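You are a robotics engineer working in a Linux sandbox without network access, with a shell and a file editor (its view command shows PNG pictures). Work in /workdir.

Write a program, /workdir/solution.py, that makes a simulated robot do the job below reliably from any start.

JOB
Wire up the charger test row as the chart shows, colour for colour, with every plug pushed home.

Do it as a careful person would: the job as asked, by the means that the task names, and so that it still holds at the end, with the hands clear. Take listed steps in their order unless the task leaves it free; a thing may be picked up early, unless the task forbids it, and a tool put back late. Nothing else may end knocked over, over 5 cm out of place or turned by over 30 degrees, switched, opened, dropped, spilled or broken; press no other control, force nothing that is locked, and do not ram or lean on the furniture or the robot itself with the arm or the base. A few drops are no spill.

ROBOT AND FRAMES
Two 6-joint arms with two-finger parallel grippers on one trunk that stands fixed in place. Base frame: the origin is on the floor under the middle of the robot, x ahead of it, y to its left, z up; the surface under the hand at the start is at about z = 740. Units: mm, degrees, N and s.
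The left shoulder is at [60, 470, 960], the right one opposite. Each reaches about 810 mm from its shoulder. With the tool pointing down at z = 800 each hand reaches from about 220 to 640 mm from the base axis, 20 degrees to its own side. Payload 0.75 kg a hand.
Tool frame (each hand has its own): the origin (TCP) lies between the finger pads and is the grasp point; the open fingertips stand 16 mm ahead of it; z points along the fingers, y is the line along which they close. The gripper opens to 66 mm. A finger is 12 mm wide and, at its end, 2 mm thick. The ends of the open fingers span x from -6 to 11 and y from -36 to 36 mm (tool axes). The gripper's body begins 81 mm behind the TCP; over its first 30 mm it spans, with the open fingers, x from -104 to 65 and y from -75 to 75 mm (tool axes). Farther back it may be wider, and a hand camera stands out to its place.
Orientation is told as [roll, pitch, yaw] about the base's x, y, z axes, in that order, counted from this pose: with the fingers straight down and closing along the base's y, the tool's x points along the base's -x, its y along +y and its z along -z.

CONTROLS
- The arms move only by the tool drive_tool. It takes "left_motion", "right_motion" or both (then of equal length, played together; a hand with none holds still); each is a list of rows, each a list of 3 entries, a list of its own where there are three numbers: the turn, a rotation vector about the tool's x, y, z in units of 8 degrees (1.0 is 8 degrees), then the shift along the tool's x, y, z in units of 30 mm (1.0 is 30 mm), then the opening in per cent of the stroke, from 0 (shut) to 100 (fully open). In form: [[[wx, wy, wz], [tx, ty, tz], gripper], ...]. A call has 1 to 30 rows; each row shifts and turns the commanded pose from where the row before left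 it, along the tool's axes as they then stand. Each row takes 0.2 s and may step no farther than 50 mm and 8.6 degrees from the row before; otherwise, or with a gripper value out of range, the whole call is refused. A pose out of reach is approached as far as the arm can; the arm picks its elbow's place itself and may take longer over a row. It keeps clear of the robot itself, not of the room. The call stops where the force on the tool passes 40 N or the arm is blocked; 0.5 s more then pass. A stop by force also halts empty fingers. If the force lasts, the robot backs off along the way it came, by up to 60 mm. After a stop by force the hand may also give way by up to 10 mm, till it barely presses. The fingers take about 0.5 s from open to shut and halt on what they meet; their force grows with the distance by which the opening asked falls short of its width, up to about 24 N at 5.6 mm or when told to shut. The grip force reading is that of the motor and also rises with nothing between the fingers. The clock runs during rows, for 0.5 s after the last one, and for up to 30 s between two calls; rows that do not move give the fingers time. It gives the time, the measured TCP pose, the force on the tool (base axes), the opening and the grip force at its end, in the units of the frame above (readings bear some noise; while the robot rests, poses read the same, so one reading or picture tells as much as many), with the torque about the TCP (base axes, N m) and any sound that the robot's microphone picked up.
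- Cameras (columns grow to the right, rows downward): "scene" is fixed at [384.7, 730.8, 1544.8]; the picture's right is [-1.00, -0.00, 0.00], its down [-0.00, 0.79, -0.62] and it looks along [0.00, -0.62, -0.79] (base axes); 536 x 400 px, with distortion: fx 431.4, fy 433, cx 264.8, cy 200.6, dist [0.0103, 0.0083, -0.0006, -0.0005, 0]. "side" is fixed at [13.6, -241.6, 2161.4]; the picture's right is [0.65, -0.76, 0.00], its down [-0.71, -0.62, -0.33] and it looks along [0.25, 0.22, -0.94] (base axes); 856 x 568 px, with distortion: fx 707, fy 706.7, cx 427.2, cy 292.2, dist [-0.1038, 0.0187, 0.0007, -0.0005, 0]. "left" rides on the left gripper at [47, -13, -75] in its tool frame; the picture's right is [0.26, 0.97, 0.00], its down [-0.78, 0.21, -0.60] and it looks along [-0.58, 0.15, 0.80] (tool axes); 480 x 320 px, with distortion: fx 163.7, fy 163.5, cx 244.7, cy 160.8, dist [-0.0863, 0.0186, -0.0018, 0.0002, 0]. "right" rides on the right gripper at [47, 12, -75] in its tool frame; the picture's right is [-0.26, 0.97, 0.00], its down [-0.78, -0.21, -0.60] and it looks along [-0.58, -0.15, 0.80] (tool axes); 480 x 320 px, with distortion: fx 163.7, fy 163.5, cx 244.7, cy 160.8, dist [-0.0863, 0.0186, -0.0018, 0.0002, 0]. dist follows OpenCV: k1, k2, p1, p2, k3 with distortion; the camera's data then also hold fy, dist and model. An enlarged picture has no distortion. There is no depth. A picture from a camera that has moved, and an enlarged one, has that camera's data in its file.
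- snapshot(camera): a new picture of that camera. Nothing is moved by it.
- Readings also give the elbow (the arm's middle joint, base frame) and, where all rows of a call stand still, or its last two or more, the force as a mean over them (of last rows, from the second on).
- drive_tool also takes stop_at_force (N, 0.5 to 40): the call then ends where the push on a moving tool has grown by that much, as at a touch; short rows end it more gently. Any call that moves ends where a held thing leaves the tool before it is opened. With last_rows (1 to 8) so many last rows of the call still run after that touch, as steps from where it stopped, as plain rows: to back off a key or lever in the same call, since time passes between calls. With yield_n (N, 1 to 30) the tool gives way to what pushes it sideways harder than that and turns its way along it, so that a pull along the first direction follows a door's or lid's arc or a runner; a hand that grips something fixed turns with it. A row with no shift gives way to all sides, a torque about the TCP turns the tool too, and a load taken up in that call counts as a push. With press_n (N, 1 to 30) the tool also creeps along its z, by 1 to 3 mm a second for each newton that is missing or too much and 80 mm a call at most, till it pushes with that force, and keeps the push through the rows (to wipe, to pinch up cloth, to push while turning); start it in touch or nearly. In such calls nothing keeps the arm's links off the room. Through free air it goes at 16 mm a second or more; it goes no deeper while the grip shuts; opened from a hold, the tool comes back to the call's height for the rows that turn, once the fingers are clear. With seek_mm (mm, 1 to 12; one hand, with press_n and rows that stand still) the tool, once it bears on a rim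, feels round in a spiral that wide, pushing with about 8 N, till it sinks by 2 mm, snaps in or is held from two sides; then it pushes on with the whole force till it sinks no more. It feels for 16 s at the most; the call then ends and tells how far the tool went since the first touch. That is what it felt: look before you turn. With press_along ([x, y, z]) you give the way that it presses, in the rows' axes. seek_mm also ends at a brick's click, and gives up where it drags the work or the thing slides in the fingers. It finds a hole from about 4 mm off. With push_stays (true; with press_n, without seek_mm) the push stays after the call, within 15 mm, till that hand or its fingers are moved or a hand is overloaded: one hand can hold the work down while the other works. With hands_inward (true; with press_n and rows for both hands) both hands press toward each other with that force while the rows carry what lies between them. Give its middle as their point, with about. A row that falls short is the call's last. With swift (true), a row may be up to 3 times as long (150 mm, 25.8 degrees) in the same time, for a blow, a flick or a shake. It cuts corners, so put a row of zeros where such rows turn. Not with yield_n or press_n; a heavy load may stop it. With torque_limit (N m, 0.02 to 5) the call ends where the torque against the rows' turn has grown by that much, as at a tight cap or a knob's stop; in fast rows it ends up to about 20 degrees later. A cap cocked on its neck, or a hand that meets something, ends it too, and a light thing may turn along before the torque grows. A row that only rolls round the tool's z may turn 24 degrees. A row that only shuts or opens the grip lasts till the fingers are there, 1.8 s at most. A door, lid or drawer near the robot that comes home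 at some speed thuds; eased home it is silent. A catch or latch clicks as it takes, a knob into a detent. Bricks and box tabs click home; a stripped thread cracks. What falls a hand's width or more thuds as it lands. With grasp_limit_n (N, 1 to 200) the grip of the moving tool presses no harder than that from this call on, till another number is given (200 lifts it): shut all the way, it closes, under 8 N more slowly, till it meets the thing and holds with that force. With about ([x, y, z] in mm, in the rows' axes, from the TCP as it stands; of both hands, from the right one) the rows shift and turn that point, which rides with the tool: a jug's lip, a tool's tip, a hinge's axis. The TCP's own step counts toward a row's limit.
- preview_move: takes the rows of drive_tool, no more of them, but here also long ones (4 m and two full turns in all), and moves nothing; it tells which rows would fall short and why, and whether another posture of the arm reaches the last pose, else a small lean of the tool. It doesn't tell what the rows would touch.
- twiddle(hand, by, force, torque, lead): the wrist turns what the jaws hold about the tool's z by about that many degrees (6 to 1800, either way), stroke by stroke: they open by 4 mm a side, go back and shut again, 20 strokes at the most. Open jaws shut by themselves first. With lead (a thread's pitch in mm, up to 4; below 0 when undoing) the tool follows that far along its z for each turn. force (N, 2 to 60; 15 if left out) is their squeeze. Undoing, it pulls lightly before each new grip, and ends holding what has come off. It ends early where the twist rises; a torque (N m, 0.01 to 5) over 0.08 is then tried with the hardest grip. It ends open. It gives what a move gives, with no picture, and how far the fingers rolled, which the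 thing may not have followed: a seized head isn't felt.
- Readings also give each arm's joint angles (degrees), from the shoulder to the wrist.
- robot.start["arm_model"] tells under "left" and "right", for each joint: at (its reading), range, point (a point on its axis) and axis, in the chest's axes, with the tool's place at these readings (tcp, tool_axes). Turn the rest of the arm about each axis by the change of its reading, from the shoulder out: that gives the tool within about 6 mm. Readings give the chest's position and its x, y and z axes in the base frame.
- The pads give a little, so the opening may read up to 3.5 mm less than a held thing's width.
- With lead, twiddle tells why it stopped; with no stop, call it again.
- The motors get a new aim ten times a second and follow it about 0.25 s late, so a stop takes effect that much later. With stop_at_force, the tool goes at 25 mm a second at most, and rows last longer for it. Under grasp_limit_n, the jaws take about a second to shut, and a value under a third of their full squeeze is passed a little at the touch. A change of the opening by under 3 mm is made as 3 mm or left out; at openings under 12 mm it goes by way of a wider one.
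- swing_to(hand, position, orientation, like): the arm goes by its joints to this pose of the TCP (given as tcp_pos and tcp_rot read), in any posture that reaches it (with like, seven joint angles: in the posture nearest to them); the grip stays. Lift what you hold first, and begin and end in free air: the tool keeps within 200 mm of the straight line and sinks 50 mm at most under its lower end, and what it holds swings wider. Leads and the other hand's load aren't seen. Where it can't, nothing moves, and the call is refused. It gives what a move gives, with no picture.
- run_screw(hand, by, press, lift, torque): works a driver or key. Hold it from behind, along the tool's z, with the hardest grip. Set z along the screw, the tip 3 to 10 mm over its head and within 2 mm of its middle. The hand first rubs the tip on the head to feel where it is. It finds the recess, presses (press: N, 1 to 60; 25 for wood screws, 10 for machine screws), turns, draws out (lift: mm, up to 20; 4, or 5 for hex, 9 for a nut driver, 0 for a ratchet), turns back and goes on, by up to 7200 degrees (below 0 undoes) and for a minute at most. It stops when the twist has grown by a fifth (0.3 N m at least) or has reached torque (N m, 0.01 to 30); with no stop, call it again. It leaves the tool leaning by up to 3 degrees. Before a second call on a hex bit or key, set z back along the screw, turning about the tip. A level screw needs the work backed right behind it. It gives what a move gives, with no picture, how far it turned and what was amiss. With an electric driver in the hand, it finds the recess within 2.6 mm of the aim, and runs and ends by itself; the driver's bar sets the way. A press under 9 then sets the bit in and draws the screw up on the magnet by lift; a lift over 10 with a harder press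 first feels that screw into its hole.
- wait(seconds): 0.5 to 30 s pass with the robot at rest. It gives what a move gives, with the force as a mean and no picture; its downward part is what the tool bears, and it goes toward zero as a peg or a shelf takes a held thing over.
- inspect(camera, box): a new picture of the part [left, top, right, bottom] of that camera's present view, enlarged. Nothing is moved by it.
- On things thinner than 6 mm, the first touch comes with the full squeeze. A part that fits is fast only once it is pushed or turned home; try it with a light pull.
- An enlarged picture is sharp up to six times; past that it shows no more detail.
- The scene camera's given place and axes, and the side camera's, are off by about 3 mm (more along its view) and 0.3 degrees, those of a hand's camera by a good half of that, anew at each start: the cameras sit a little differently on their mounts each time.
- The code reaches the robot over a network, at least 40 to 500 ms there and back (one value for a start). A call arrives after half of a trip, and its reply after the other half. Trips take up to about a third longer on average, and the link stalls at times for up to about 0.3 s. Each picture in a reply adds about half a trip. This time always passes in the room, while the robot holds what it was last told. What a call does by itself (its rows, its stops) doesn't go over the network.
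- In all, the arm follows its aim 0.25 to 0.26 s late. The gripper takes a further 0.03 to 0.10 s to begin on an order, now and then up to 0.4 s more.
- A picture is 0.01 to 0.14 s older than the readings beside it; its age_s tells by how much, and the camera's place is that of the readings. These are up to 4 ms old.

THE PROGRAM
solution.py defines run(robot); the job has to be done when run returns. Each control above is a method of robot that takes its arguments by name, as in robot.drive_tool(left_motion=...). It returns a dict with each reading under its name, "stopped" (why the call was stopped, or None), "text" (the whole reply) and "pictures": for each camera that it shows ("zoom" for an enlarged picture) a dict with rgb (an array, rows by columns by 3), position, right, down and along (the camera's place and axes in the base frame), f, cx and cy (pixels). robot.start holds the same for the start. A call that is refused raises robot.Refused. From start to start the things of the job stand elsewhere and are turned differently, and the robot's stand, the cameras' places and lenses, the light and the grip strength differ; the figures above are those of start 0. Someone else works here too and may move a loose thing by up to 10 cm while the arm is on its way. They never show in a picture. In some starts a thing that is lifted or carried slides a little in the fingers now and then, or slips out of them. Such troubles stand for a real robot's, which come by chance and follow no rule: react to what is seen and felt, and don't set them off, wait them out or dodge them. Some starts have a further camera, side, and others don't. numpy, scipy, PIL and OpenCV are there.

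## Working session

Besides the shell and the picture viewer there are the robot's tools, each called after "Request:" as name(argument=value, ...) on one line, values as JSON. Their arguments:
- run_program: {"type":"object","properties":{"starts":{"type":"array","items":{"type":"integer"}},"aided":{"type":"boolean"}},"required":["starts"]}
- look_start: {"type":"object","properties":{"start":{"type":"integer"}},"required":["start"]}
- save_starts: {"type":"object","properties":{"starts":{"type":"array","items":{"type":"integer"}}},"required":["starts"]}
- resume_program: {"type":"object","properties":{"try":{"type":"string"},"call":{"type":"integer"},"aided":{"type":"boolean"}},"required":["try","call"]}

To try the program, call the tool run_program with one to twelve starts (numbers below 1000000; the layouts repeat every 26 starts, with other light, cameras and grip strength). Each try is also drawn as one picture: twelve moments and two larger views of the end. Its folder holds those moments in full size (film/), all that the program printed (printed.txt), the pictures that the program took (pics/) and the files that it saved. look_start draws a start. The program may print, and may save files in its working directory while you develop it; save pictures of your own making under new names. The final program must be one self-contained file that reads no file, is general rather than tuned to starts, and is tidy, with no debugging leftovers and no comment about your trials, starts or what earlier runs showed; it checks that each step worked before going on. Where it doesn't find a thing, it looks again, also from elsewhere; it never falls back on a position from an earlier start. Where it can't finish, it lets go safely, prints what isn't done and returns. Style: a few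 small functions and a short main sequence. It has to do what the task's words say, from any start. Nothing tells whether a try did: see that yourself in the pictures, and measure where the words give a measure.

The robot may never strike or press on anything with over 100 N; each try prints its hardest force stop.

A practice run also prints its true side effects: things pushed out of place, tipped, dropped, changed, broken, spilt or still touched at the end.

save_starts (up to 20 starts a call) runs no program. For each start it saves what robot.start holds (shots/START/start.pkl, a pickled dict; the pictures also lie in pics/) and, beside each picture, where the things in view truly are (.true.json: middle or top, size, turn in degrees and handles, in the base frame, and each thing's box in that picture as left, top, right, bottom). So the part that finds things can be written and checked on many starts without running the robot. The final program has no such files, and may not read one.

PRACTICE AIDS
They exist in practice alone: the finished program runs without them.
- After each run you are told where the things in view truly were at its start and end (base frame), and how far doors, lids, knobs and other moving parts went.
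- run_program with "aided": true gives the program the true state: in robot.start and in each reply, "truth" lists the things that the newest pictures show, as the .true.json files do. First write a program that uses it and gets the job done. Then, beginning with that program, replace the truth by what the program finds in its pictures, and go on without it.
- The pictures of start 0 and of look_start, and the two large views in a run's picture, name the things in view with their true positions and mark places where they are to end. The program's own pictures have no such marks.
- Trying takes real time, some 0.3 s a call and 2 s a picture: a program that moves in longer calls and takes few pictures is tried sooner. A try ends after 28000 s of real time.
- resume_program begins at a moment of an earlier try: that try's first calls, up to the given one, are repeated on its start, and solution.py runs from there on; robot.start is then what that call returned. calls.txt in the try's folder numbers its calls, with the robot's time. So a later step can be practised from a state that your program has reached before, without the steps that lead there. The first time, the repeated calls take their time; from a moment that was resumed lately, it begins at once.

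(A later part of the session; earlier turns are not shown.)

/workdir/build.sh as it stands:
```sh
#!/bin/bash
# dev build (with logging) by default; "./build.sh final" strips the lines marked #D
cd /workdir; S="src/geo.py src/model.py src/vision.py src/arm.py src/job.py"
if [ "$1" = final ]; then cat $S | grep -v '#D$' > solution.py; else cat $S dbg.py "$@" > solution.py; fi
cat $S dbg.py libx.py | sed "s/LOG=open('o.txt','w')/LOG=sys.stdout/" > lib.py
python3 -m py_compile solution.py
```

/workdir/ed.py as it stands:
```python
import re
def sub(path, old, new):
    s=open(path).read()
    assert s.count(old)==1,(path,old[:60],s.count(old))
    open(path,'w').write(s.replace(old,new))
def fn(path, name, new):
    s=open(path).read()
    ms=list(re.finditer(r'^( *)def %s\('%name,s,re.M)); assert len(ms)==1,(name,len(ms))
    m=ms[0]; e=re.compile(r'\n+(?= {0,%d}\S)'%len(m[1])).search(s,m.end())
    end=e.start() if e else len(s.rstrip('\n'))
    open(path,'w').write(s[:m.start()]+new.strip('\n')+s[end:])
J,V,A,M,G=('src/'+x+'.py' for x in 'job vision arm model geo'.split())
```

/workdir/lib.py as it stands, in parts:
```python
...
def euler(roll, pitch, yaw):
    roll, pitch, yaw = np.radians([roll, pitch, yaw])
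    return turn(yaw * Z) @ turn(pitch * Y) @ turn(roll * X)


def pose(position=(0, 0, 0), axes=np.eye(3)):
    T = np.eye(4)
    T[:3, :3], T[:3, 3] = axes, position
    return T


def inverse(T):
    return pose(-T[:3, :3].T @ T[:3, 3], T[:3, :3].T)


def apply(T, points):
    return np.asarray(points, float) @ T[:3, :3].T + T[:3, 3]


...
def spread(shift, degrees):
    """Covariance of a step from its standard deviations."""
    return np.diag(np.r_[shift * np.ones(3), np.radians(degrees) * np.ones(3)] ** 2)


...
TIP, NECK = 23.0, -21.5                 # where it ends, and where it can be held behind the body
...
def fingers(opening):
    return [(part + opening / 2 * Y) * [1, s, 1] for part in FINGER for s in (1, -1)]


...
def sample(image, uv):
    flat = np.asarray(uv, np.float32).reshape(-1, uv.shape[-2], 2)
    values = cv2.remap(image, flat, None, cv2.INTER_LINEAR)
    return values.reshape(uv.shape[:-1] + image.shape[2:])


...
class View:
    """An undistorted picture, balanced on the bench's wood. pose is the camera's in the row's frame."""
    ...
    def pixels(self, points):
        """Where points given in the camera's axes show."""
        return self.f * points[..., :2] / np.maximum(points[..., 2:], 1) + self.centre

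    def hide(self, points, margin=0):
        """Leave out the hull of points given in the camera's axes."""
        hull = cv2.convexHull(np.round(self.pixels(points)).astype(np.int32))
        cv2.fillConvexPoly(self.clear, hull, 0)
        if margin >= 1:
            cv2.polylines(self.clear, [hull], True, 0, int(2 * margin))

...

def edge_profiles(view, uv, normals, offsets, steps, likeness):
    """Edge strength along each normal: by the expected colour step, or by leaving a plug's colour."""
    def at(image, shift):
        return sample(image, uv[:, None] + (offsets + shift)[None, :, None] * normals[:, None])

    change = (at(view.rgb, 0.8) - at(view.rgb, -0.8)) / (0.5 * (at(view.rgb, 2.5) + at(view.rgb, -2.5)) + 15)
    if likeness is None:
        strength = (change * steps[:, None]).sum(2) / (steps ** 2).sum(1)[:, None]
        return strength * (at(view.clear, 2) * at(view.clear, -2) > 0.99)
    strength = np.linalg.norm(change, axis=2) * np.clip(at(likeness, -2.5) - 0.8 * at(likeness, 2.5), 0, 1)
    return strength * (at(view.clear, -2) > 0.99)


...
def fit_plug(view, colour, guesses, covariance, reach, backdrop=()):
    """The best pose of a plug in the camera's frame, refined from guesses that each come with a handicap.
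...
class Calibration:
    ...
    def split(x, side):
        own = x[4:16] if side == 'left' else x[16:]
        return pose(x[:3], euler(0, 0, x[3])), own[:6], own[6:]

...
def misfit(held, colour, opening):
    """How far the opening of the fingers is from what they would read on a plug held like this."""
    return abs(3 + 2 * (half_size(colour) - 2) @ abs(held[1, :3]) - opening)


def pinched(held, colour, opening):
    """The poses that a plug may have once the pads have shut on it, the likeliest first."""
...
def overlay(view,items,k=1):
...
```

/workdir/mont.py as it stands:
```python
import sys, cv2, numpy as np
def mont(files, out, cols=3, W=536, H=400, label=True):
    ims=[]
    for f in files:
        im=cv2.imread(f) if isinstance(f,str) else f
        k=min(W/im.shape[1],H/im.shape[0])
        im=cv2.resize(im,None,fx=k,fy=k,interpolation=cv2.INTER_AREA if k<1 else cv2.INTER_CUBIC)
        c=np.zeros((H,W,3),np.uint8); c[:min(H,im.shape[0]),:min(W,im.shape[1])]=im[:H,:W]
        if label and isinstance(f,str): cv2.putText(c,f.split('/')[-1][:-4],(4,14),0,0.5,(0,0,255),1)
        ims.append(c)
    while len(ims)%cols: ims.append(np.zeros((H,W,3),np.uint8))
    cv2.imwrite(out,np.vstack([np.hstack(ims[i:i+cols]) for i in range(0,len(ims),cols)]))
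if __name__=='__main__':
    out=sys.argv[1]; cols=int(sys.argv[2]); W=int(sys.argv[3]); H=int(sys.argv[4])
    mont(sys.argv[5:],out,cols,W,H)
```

View /workdir/m.png

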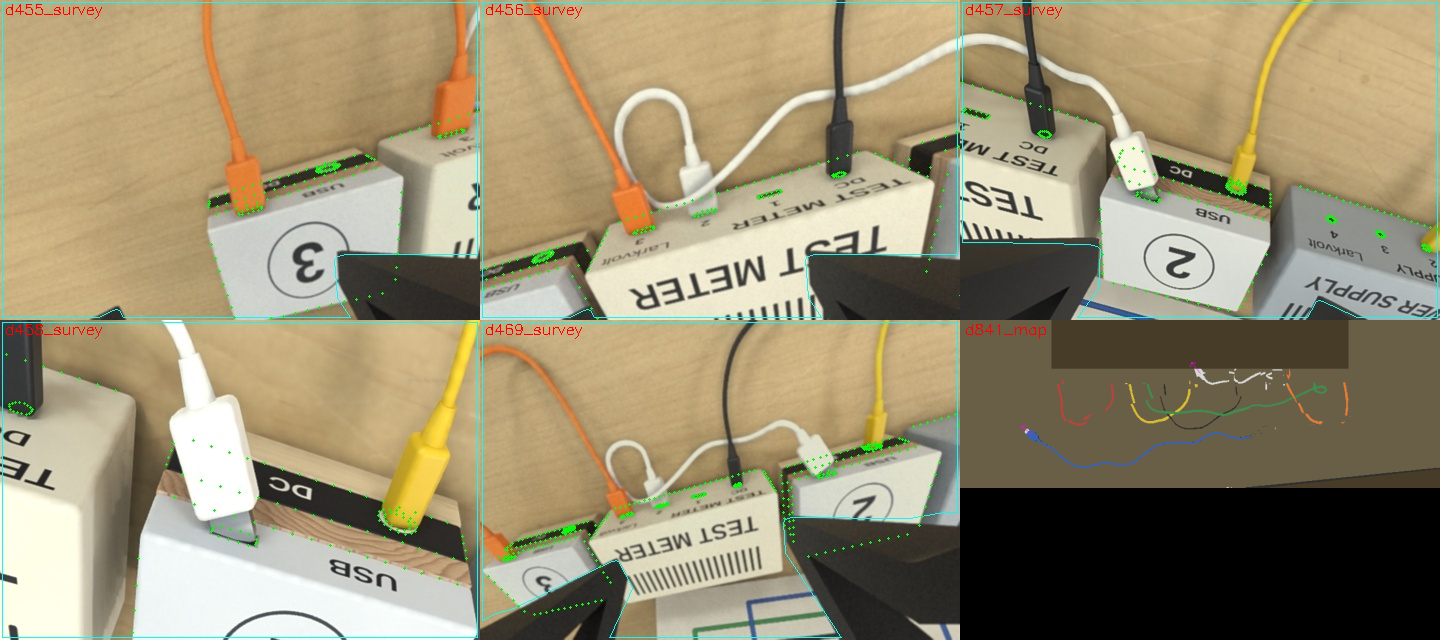

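```bash
cd /workdir && r=runs/033_start58; grep -E "^JOB|held|settle|SETBACK|HOME|^cal" $r/o.txt | sed -E 's/  */ /g; s/\[ /[/g; s/([0-9]\.[0-9])[0-9]*/\1/g' | cut -c1-125 | head -75; ls $r/*badheld* | wc -l; python3 mont.py m.png 4 400 267 $(ls $r/*badheld* | head -6) $(ls $r/*lifted* | head -6)
```

```text
cal left (123, 0.7) [-0.0 -0.1 0.0 -2.9 2.8 -0.3] [482.2 -121.6 739.1] [0. 0. -4.9]
cal left (246, 0.7) [0.1 0.2 0.2 -3.5 2.5 0.7] [482. -119.1 738.4] [0. 0. -4.7]
cal left (325, 0.6) [0.1 0.2 0.4 -3.7 2.4 1.1] [480.7 -118.3 738. ] [0. 0. -4.6]
cal left (160, 0.9) [0.1 0.2 0.4 -3.7 2.4 1.0] [480.3 -116.6 738.1] [0. 0. -4.6]
cal right (134, 0.9) [0.2 0.1 -0.2 -0.4 0.9 -1.4] [475.3 -120.3 737.9] [0. 0. -5.2]
cal right (259, 0.7) [0.7 0.5 -0.4 -1.4 0.9 0.4] [475.1 -121.6 737.7] [0. 0. -5.2]
cal right (368, 0.7) [0.8 0.5 -0.5 -1.4 1.1 0.6] [475. -121.6 737.8] [0. 0. -5.2]
cal right (156, 0.9) [0.8 0.5 -0.5 -1.5 1.1 0.6] [474.7 -121.9 737.7] [0. 0. -5.2]
JOB orange (0.0, -219.5, 33.9) [-143.2 -370.2 6. ] [0. 0. -90.] ('HOIST', 'right', '[-60. -159. 6.] [0. 0. 90.]') try 0 t 105
 held orange [-1.2 0.9 17.2] [178.4 -39.1 179.6] 12 0.6 merit 5.1 open 16.9 moved [1. 1.9 0.1 -0.6 0.1 0.4]
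 held orange [-1. 0.4 17.8] [-179.3 -38.5 -180. ] 5 0.2 merit -0.4 open 16.7 moved [0.2 -0.0 -0.6 2.4 -0.6 -0.3]
 SETBACK the plug has shifted in the fingers
JOB orange (0.0, -219.5, 33.9) [-103.8 -289.2 6. ] [0. 0. -10.] None try 1 t 262.0 call 118
 held orange [-1. 0.4 15.3] [-178.4 -35. 180. ] 7 0.3 merit -0.6 open 16.7 moved [0.3 -0.5 0.3 0.8 0.0 0.3]
 settle [-94.2 -292.8 6. ] [0. 0. -22.4] twist 0.3 step [-0.2 0. -0.2 -0.3 -0.0 -0. ]
 held orange [-1.5 0.2 16.1] [-179. -34.4 -179.8] 7 0.3 merit 0.5 open 16.7 moved [1.2 0.1 0.4 1.1 -0.9 0. ]
JOB orange (0.0, -219.5, 33.9) [-100.2 -305.2 6. ] [0. 0. -30.] None try 2 t 394.8 call 184
 held orange [-0.7 0.4 16.6] [-177.3 -39.1 -180. ] 6 0.3 merit -0.4 open 16.7 moved [0.8 -0.4 0.3 2.2 -0.1 0.3]
 settle [-93.9 -305.8 6. ] [0. 0. -29.9] twist -0.3 step [-0.4 0. -1.0 0.3 0.2 -0. ]
 held orange [-1.2 0.3 17.3] [-178.8 -38.6 -180. ] 6 0.3 merit -0.4 open 16.7 moved [1.7 0.2 -0.2 0.9 -0.8 0.0]
JOB orange (0.0, -219.5, 33.9) [-98.8 -324.8 6. ] [0. 0. -40.] None try 3 t 532.5 call 253
 held orange [-1.9 0.3 18.3] [-179.7 -38.3 -180. ] 6 0.3 merit -0.4 open 16.7 moved [2.0 -1.3 -0.6 0.3 -1.0 -0.4]
 settle [-93.2 -325.2 6. ] [0. 0. -37.8] twist -0.0 step [0.4 0. -0.6 0.0 0.3 -0. ]
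 held orange [-1.9 0.3 18.3] [-179.5 -38.2 -179.9] 6 0.3 merit -0.4 open 16.7 moved [2.0 0.3 -0.7 0.2 -1.1 0.1]
JOB orange (0.0, -346.0, 68.0) [-137.2 -455.2 6. ] [0. 0. -40.] None try 0 t 642.5 call 309
 held orange [-1.2 0.7 16. ] [-178.4 -4.1 180. ] 24 0.7 merit 11.3 open 16.9 moved [0.5 1.2 -0.3 -10.0 -0.7 0.0]
JOB orange (0.0, -346.0, 68.0) [-101.2 -377.2 6. ] [0. 0. -20.] None try 1 t 754.8 call 364
 held orange [-2.9 0.6 17.6] [-177.8 -4. 179.8] 22 0.7 merit 9.6 open 16.9 moved [0.7 -0.7 -2.0 -9.9 -0.9 0.4]
JOB orange (0.0, -346.0, 68.0) [-102.8 -380.2 6. ] [0. 0. -20.] None try 2 t 862.0 call 415
 held orange [-1.5 0.5 15.2] [-176.1 -3.6 179.8] 21 0.7 merit 10.5 open 17.3 moved [0.5 0.4 -0.9 -8.2 -1.1 0.1]
JOB red (0.0, 219.5, 33.9) [-113.8 178.8 6. ] [0. 0. -130.] ('HOIST', 'left', '[-60. 163.4 6. ] [0. 0. -90.]') try 0 t 974.3 
 held red [-0.3 0.3 16.4] [179.4 -28.2 179.7] 16 0.8 merit 9.3 open 10.8 moved [-0.9 2.4 -0.2 -2.5 -1.6 -0.1]
 held red [0.6 -0. 16.4] [178.7 -28.1 -179.6] 20 0.9 merit 12.2 open 10.8 moved [-0.7 -0.1 -0.3 -0.4 -0.0 -0.6]
HOME red (0.0, 219.5, 33.9)
JOB red (0.0, 346.0, 29.9) False None try 0 t 1063.2 call 517
JOB red (0.0, 346.0, 29.9) [-59.2 456.8 6. ] [0. 0. 60.] None try 0 t 1069.6 call 521
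 held red [-0.9 -0.5 15.5] [179.9 -21. 180. ] 20 0.9 merit 12.7 open 10.8 moved [1.8 -1.7 -1.1 3.8 1.0 -0.1 ]
 held red [-1.1 -0.4 15.7] [179.6 -20.3 -179.9] 21 0.9 merit 12.3 open 10.8 moved [0.1 0.0 -0.0 -0.2 -0.6 -0.1 ]
HOME red (0.0, 346.0, 29.9)
JOB yellow (0.0, 179.5, 33.9) [-125.2 -263.2 6. ] [0. 0. -110.] ('HOIST', 'right', '[-60.5 277.3 6. ] [0. 0. 80.]') try 0 t 1
 held yellow [-2.5 0.3 18. ] [-179.7 -17.1 179.9] 22 0.9 merit 13.1 open 10.8 moved [0.8 2.7 -0.4 2.3 -2. 0.0]
 SETBACK outer another lead has come up with the plug
JOB yellow (0.0, 179.5, 33.9) [-113.2 -269.8 6. ] [0. 0. -100.] ('HOIST', 'right', '[-75. 282.6 6. ] [0. 0. 90.]') try 1 t 13
JOB yellow (0.0, 179.5, 33.9) [-122.2 -209.2 6. ] [0. 0. -100.] ('HOIST', 'right', '[-75. 242.6 6. ] [0. 0. 90.]') try 2 t 14
 held yellow [-2.1 0.6 15.2] [179.9 -29.4 179.9] 14 0.9 merit 8.3 open 10.8 moved [1.1 0.9 0.0 2.9 0.1 0.0]
 held yellow [-2. 0.6 15.9] [179.4 -29.7 179.9] 15 0.8 merit 8.8 open 10.8 moved [0.2 0.0 -0.5 -0.6 0.3 0.0]
 held yellow [-2.1 0.3 16.5] [178.7 -29.1 -180. ] 9 0.5 merit 3.8 open 10.8 moved [0.3 -0.2 -0.4 -0.5 -0.6 -0.1]
HOME yellow (0.0, 179.5, 33.9)
JOB yellow (0.0, 27.0, 29.9) False None try 0 t 1601.5 call 779
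JOB yellow (0.0, 27.0, 29.9) [-90.8 -75.8 6. ] [0. 0. -60.] None try 0 t 1613.0 call 784
 held yellow [-2.9 0.5 16.3] [177.2 -31.4 179.9] 9 0.5 merit 3.7 open 10.8 moved [1.6 1.4 0.0 -1.2 1.0 0.3 ]
 held yellow [-2.8 0.4 16.4] [178.6 -29.8 179.7] 15 1.0 merit 9.3 open 10.8 moved [-0.0 -0.0 -0.1 1.3 -1.5 0.1]
HOME yellow (0.0, 27.0, 29.9)
JOB black (0.0, 99.5, 33.9) [-42.8 239.8 6. ] [0. 0. 90.] ('HOIST', 'left', '[-165. 409. 6.] [0. 0. 90.]') try 0 t 1744.3 cal
 held black [5. -0.5 23. ] [-176.5 35.3 -0.3] 21 0.5 merit 5.7 open 10.8 moved [-0.3 -4.7 -1.2 -17.3 0.3 0.6]
JOB black (0.0, -99.5, 33.9) [-157.8 404.8 6. ] [0. 0. 50.] ('HOIST', 'left', '[-165. -129. 6.] [0. 0. -90.]') try 0 t 1887.7
 held black [-1.5 -0.5 15.3] [178.9 -19.8 179.8] 18 0.8 merit 11.1 open 10.8 moved [1.2 -2.4 -0.6 -5.0 0.0 -0.3]
JOB black (0.0, 99.5, 33.9) [-138.8 -6.8 6. ] [0. 0. -30.] ('HOIST', 'right', '[-75. 169. 6.] [0. 0. 90.]') try 1 t 2012.7 ca
 held black [0.5 0.1 19.9] [179.2 -30.7 -179.4] 19 0.7 merit 8.9 open 10.8 moved [2.5 -1.7 -0.7 -11.4 -0.0 -0.3 ]
 settle [-137.8 -6.4 6. ] [0. 0. -32.2] twist 0.4 step [1.3 0.1 -5.0 -0.4 0.6 -0.5]
 held black [-0.8 0.1 17.8] [179. -30.1 -179.9] 15 0.8 merit 6.4 open 10.8 moved [0.0 -0. -1.5 -1.2 -0.3 0.2]
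 held black [-0.5 -0. 18.3] [179.5 -29.5 180. ] 10 0.4 merit 2.6 open 10.8 moved [-0.0 -0.1 -0.6 0.3 -0.5 0.1 ]
 held black [-0.5 -0.1 18.6] [179.7 -29.3 -180. ] 12 0.5 merit 3.7 open 10.8 moved [0.2 -0.0 -0.2 0.3 -0.2 -0.0]
JOB black (0.0, 99.5, 33.9) [-79.8 7.8 6. ] [0. 0. -40.] None try 2 t 2320.9 call 1129
 held black [-0.8 -0.1 19.5] [-179.8 -34. 180. ] 15 0.8 merit 8.8 open 10.8 moved [0.9 0.1 -0.6 -6.6 -0.8 -0.2]
 settle [-81.7 8.7 6. ] [0. 0. -45.9] twist -0.2 step [2.3 -0.0 -3.3 0.2 -0.9 0.0]
 held black [-1.7 -0.1 18.8] [-178.4 -32.9 180. ] 14 0.8 merit 6.7 open 10.8 moved [0.3 0.0 -1.0 1.3 -1.9 0.2]
 held black [-1.6 0. 19.7] [-179.2 -32.7 179.8] 8 0.4 merit 1.5 open 10.8 moved [0.3 0.0 -0.8 -0.8 -0.2 0.1]
 SETBACK the plug has shifted in the fingers
JOB black (0.0, -99.5, 33.9) [-23.8 -103.2 6. ] [0. 0. -30.] None try 1 t 2486.1 call 1216
 held black [-1.6 0.2 15.6] [177.1 -30. -179.8] 4 0.2 merit -1.7 open 10.8 moved [0.7 -1.6 0.6 -0.1 -0.2 0.6]
 settle [-45. -102. 6.] [0. 0. -33.] twist -0.3 step [0.3 0. -0.9 0.3 0.2 -0. ]
 held black [-2.3 0.3 17.3] [176.7 -31.3 179.9] 9 0.5 merit 2.2 open 10.8 moved [2.0 0.3 0.0 -3.7 1.0 0.0]
 held black [-2.4 0.4 17.4] [179.7 -31.4 180. ] 7 0.4 merit 0.3 open 10.8 moved [0.1 0.1 0.0 3.0 0.1 -0.0]
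 SETBACK the plug has shifted in the fingers
5
```

View /workdir/m.png

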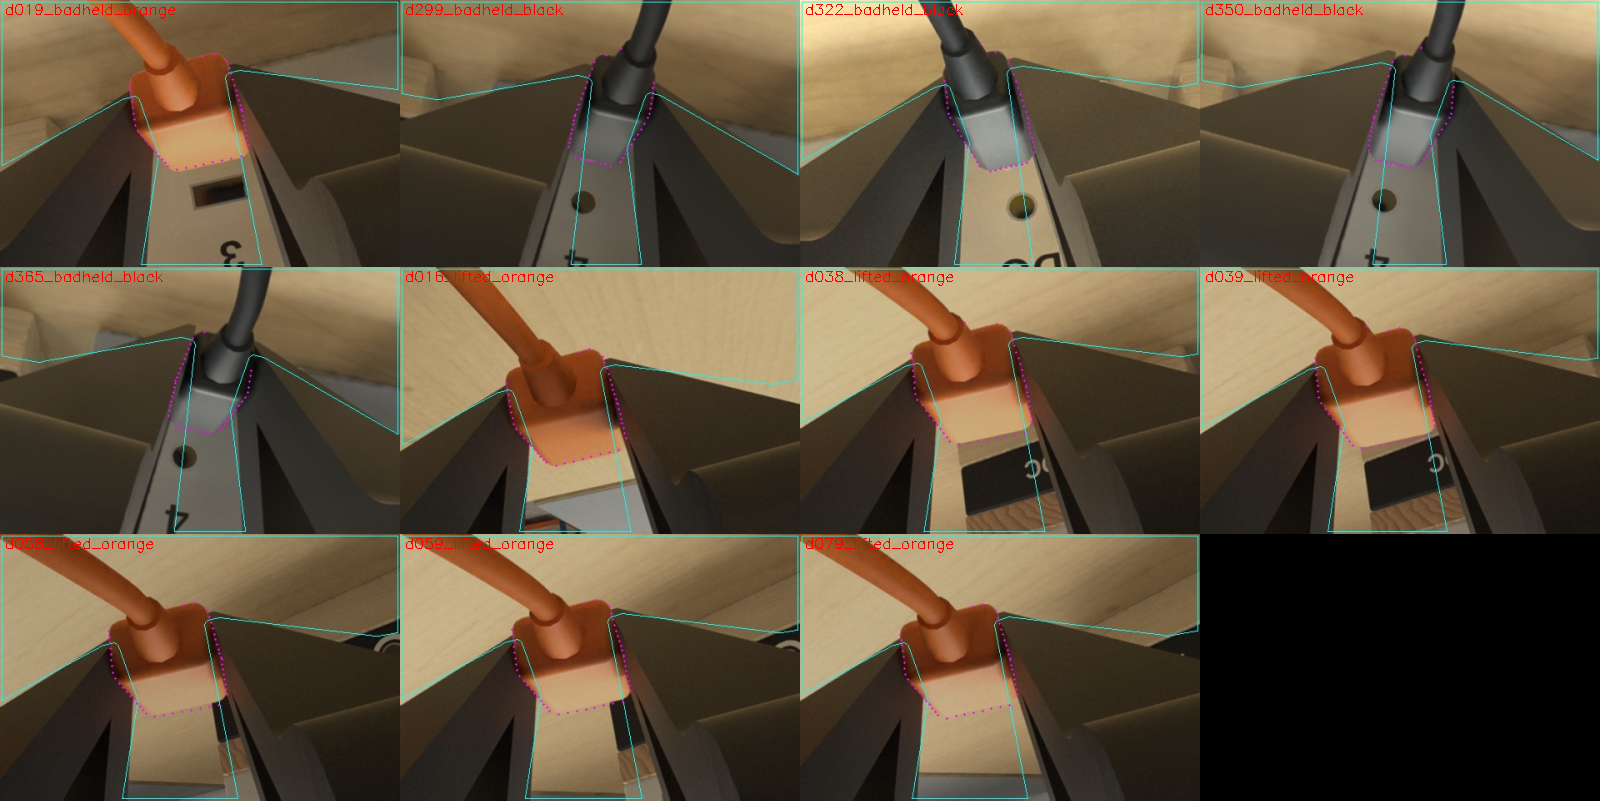

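```bash
cd /workdir && cat >> libx.py <<'E'
def some_views(run,kinds):
    R=pickle.load(open(f'{run}/rec.pkl','rb')); import glob
    names=sorted(glob.glob(run+'/pics/*_zoom.png'),key=lambda f:int(f.split('/')[-1].split('_')[0]))
    calls=[int(l.split()[0]) for l in open(run+'/calls.txt') if l.strip().endswith('inspect')]
    for v in R['views']:
        if v['tag'][0] not in kinds or v['n'] not in calls or calls.index(v['n'])>=len(names): continue
        f=names[calls.index(v['n'])]
        p=json.load(open(f[:-3]+'json')); p['rgb']=cv2.imread(f)[:,:,::-1]
        V=View(p,v['gains'],False); V.pose=v['pose']; V.rec=v; V.run=run
        for part in fingers(v['opening']): V.hide(apply(inverse(v['camera']),part),V.f/160)
        yield V
E
python3 - <<'E'
from ed import *
sub(V,'''def edge_profiles(view, uv, normals, offsets, steps, likeness):
    """Edge strength along each normal: by the expected colour step, or by leaving a plug's colour."""''','''def edge_profiles(view, uv, normals, offsets, steps, likeness):
    """Edge strength along each normal: by the expected colour step, or by leaving a plug's colour."""''')
E
./build.sh; cat > h1.py <<'E'
import lib,glob
from lib import *
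from multiprocessing import Pool
cv2.setNumThreads(1)
FL=[0]
def ep(view, uv, normals, offsets, steps, likeness):
    def at(image, shift): return sample(image, uv[:, None] + (offsets + shift)[None, :, None] * normals[:, None])
    change = (at(view.rgb, 0.8) - at(view.rgb, -0.8)) / (0.5 * (at(view.rgb, 2.5) + at(view.rgb, -2.5)) + 15)
    strength = np.linalg.norm(change, axis=2) * np.clip(at(likeness, -2.5) - 0.8 * at(likeness, 2.5), FL[0]*(1-at(likeness,2.5)), 1)
    return strength * (at(view.clear, -2) > 0.99)
lib.edge_profiles=ep
def fit(V):
    _,colour,held,slack=V.rec['tag']; cam=V.rec['camera']; op=V.rec['opening']; guesses=[]
    for T, pitch in product(pinched(held, colour, op)[:2], (0, -9, 9, -18, 18)):
        guess = pose(T[:3, 3], euler(0, pitch, 0) @ T[:3, :3]); guesses.append((inverse(cam) @ guess, abs(pitch) / 8 + misfit(guess, colour, op)))
    return fit_plug(V, colour, guesses, spread([slack, 1.5, slack], [2 * slack, 2 * slack, 1]), slack)
def one(run):
    out=[]
    for V in some_views(run,('held',)):
        r=[]
        for f in (0,0.35,0.6):
            FL[0]=f; F=fit(V); r.append((F.found,F.share,V.rec['camera']@F.pose))
        out.append((run,V.rec['n'],V.rec['tag'][1],V.rec['tag'][3],r))
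    return out
if __name__=='__main__':
    with Pool(2) as p: R=sum(p.map(one,sorted(glob.glob('runs/033*'))),[])
    pickle.dump(R,open('H1.pkl','wb'))
E
time python3 h1.py; cat > h2.py <<'E'
from lib import *
R=pickle.load(open('H1.pkl','rb'))
ok=lambda f:f[0]>=8 and f[1]>0.45
for run in sorted({r[0] for r in R}):
    S=[r for r in R if r[0]==run]; line=f'{run[-7:]} n={len(S)} '
    for k in range(len(S[0][4])):
        good=[r for r in S if ok(r[4][k])]; both=[r for r in good if r[4][0][1]>0.75]
        d=np.array([apply(r[4][k][2],TIP*X)-apply(r[4][0][2],TIP*X) for r in both]); n=np.linalg.norm(d,axis=1)
        line+=f'| bad {len(S)-len(good)} share {np.mean([r[4][k][1] for r in S]):.2f} tip {np.median(n):.2f} {np.percentile(n,90):.2f} {n.max():.1f} '
    print(line)
E
python3 h2.py
```

```text
start11 n=52 | bad 0 share 0.85 tip 0.00 0.00 0.0 | bad 1 share 0.85 tip 0.00 0.18 0.3 | bad 0 share 0.87 tip 0.05 0.43 1.4 
start52 n=50 | bad 0 share 0.85 tip 0.00 0.00 0.0 | bad 0 share 0.89 tip 0.00 0.15 0.4 | bad 0 share 0.91 tip 0.02 0.32 0.8 
start53 n=37 | bad 1 share 0.88 tip 0.00 0.00 0.0 | bad 1 share 0.92 tip 0.00 0.02 0.2 | bad 1 share 0.92 tip 0.02 0.34 1.6 
start54 n=49 | bad 1 share 0.84 tip 0.00 0.00 0.0 | bad 0 share 0.87 tip 0.01 0.03 0.1 | bad 0 share 0.88 tip 0.06 0.24 1.5 
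start55 n=34 | bad 0 share 0.93 tip 0.00 0.00 0.0 | bad 0 share 0.93 tip 0.00 0.31 0.8 | bad 0 share 0.93 tip 0.05 0.49 0.9 
start57 n=41 | bad 1 share 0.92 tip 0.00 0.00 0.0 | bad 0 share 0.93 tip 0.00 0.03 3.0 | bad 0 share 0.93 tip 0.02 0.51 3.1 
start58 n=66 | bad 13 share 0.67 tip 0.00 0.00 0.0 | bad 5 share 0.78 tip 0.03 0.48 0.7 | bad 3 share 0.81 tip 0.11 0.76 5.1 
start59 n=37 | bad 0 share 0.89 tip 0.00 0.00 0.0 | bad 0 share 0.92 tip 0.00 0.19 3.1 | bad 0 share 0.93 tip 0.03 0.31 3.1 
start61 n=34 | bad 0 share 0.94 tip 0.00 0.00 0.0 | bad 0 share 0.95 tip 0.00 0.11 2.0 | bad 0 share 0.95 tip 0.02 0.41 2.0 
start65 n=40 | bad 1 share 0.90 tip 0.00 0.00 0.0 | bad 1 share 0.90 tip 0.00 0.10 0.5 | bad 1 share 0.91 tip 0.02 0.34 0.6 
start67 n=45 | bad 1 share 0.86 tip 0.00 0.00 0.0 | bad 0 share 0.87 tip 0.00 0.25 0.8 | bad 0 share 0.89 tip 0.06 0.40 0.9 
start69 n=53 | bad 2 share 0.77 tip 0.00 0.00 0.0 | bad 0 share 0.85 tip 0.02 0.96 1.3 | bad 0 share 0.85 tip 0.08 0.57 2.3 
real	2m24.525s
user	4m9.140s
sys	0m8.671s
```

```bash
cd /workdir && cat > h3.py <<'E'
from lib import *
R=pickle.load(open('H1.pkl','rb')); k=int(sys.argv[1])
ok=lambda f:f[0]>=8 and f[1]>0.45
tip=lambda a,b:np.linalg.norm(apply(a[2],TIP*X)-apply(b[2],TIP*X))
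sel=[r for r in R if not ok(r[4][k]) or tip(r[4][0],r[4][k])>1.5]; ims=[]
print(len(sel))
for run in sorted({r[0] for r in sel}):
    for V in some_views(run,('held',)):
        for r in sel:
            if r[0]==run and r[1]==V.rec['n']:
                o=partial(plug_outline,colour=r[2]); cam=inverse(V.rec['camera'])
                im=overlay(V,[(inverse(cam@r[4][0][2]),o,(255,0,255)),(inverse(cam@r[4][k][2]),o,(0,255,0))])
                c=V.pixels((cam@r[4][k][2])[:3,3]).astype(int); im=cv2.getRectSubPix(im,(220,200),(float(c[0]),float(c[1]))); im=cv2.resize(im,None,fx=1.4,fy=1.4)
                cv2.putText(im,f'{run[-2:]} {r[1]} {r[4][0][0]}/{r[4][0][1]:.2f} {r[4][k][0]}/{r[4][k][1]:.2f} d{tip(r[4][0],r[4][k]):.1f}',(3,14),0,0.5,(255,255,255),1); ims.append(im)
ims=ims[:20]
while len(ims)%5: ims.append(ims[0]*0)
cv2.imwrite('m.png',np.vstack([np.hstack(ims[i:i+5]) for i in range(0,len(ims),5)]))
E
python3 h3.py 1
```

```text
36
```

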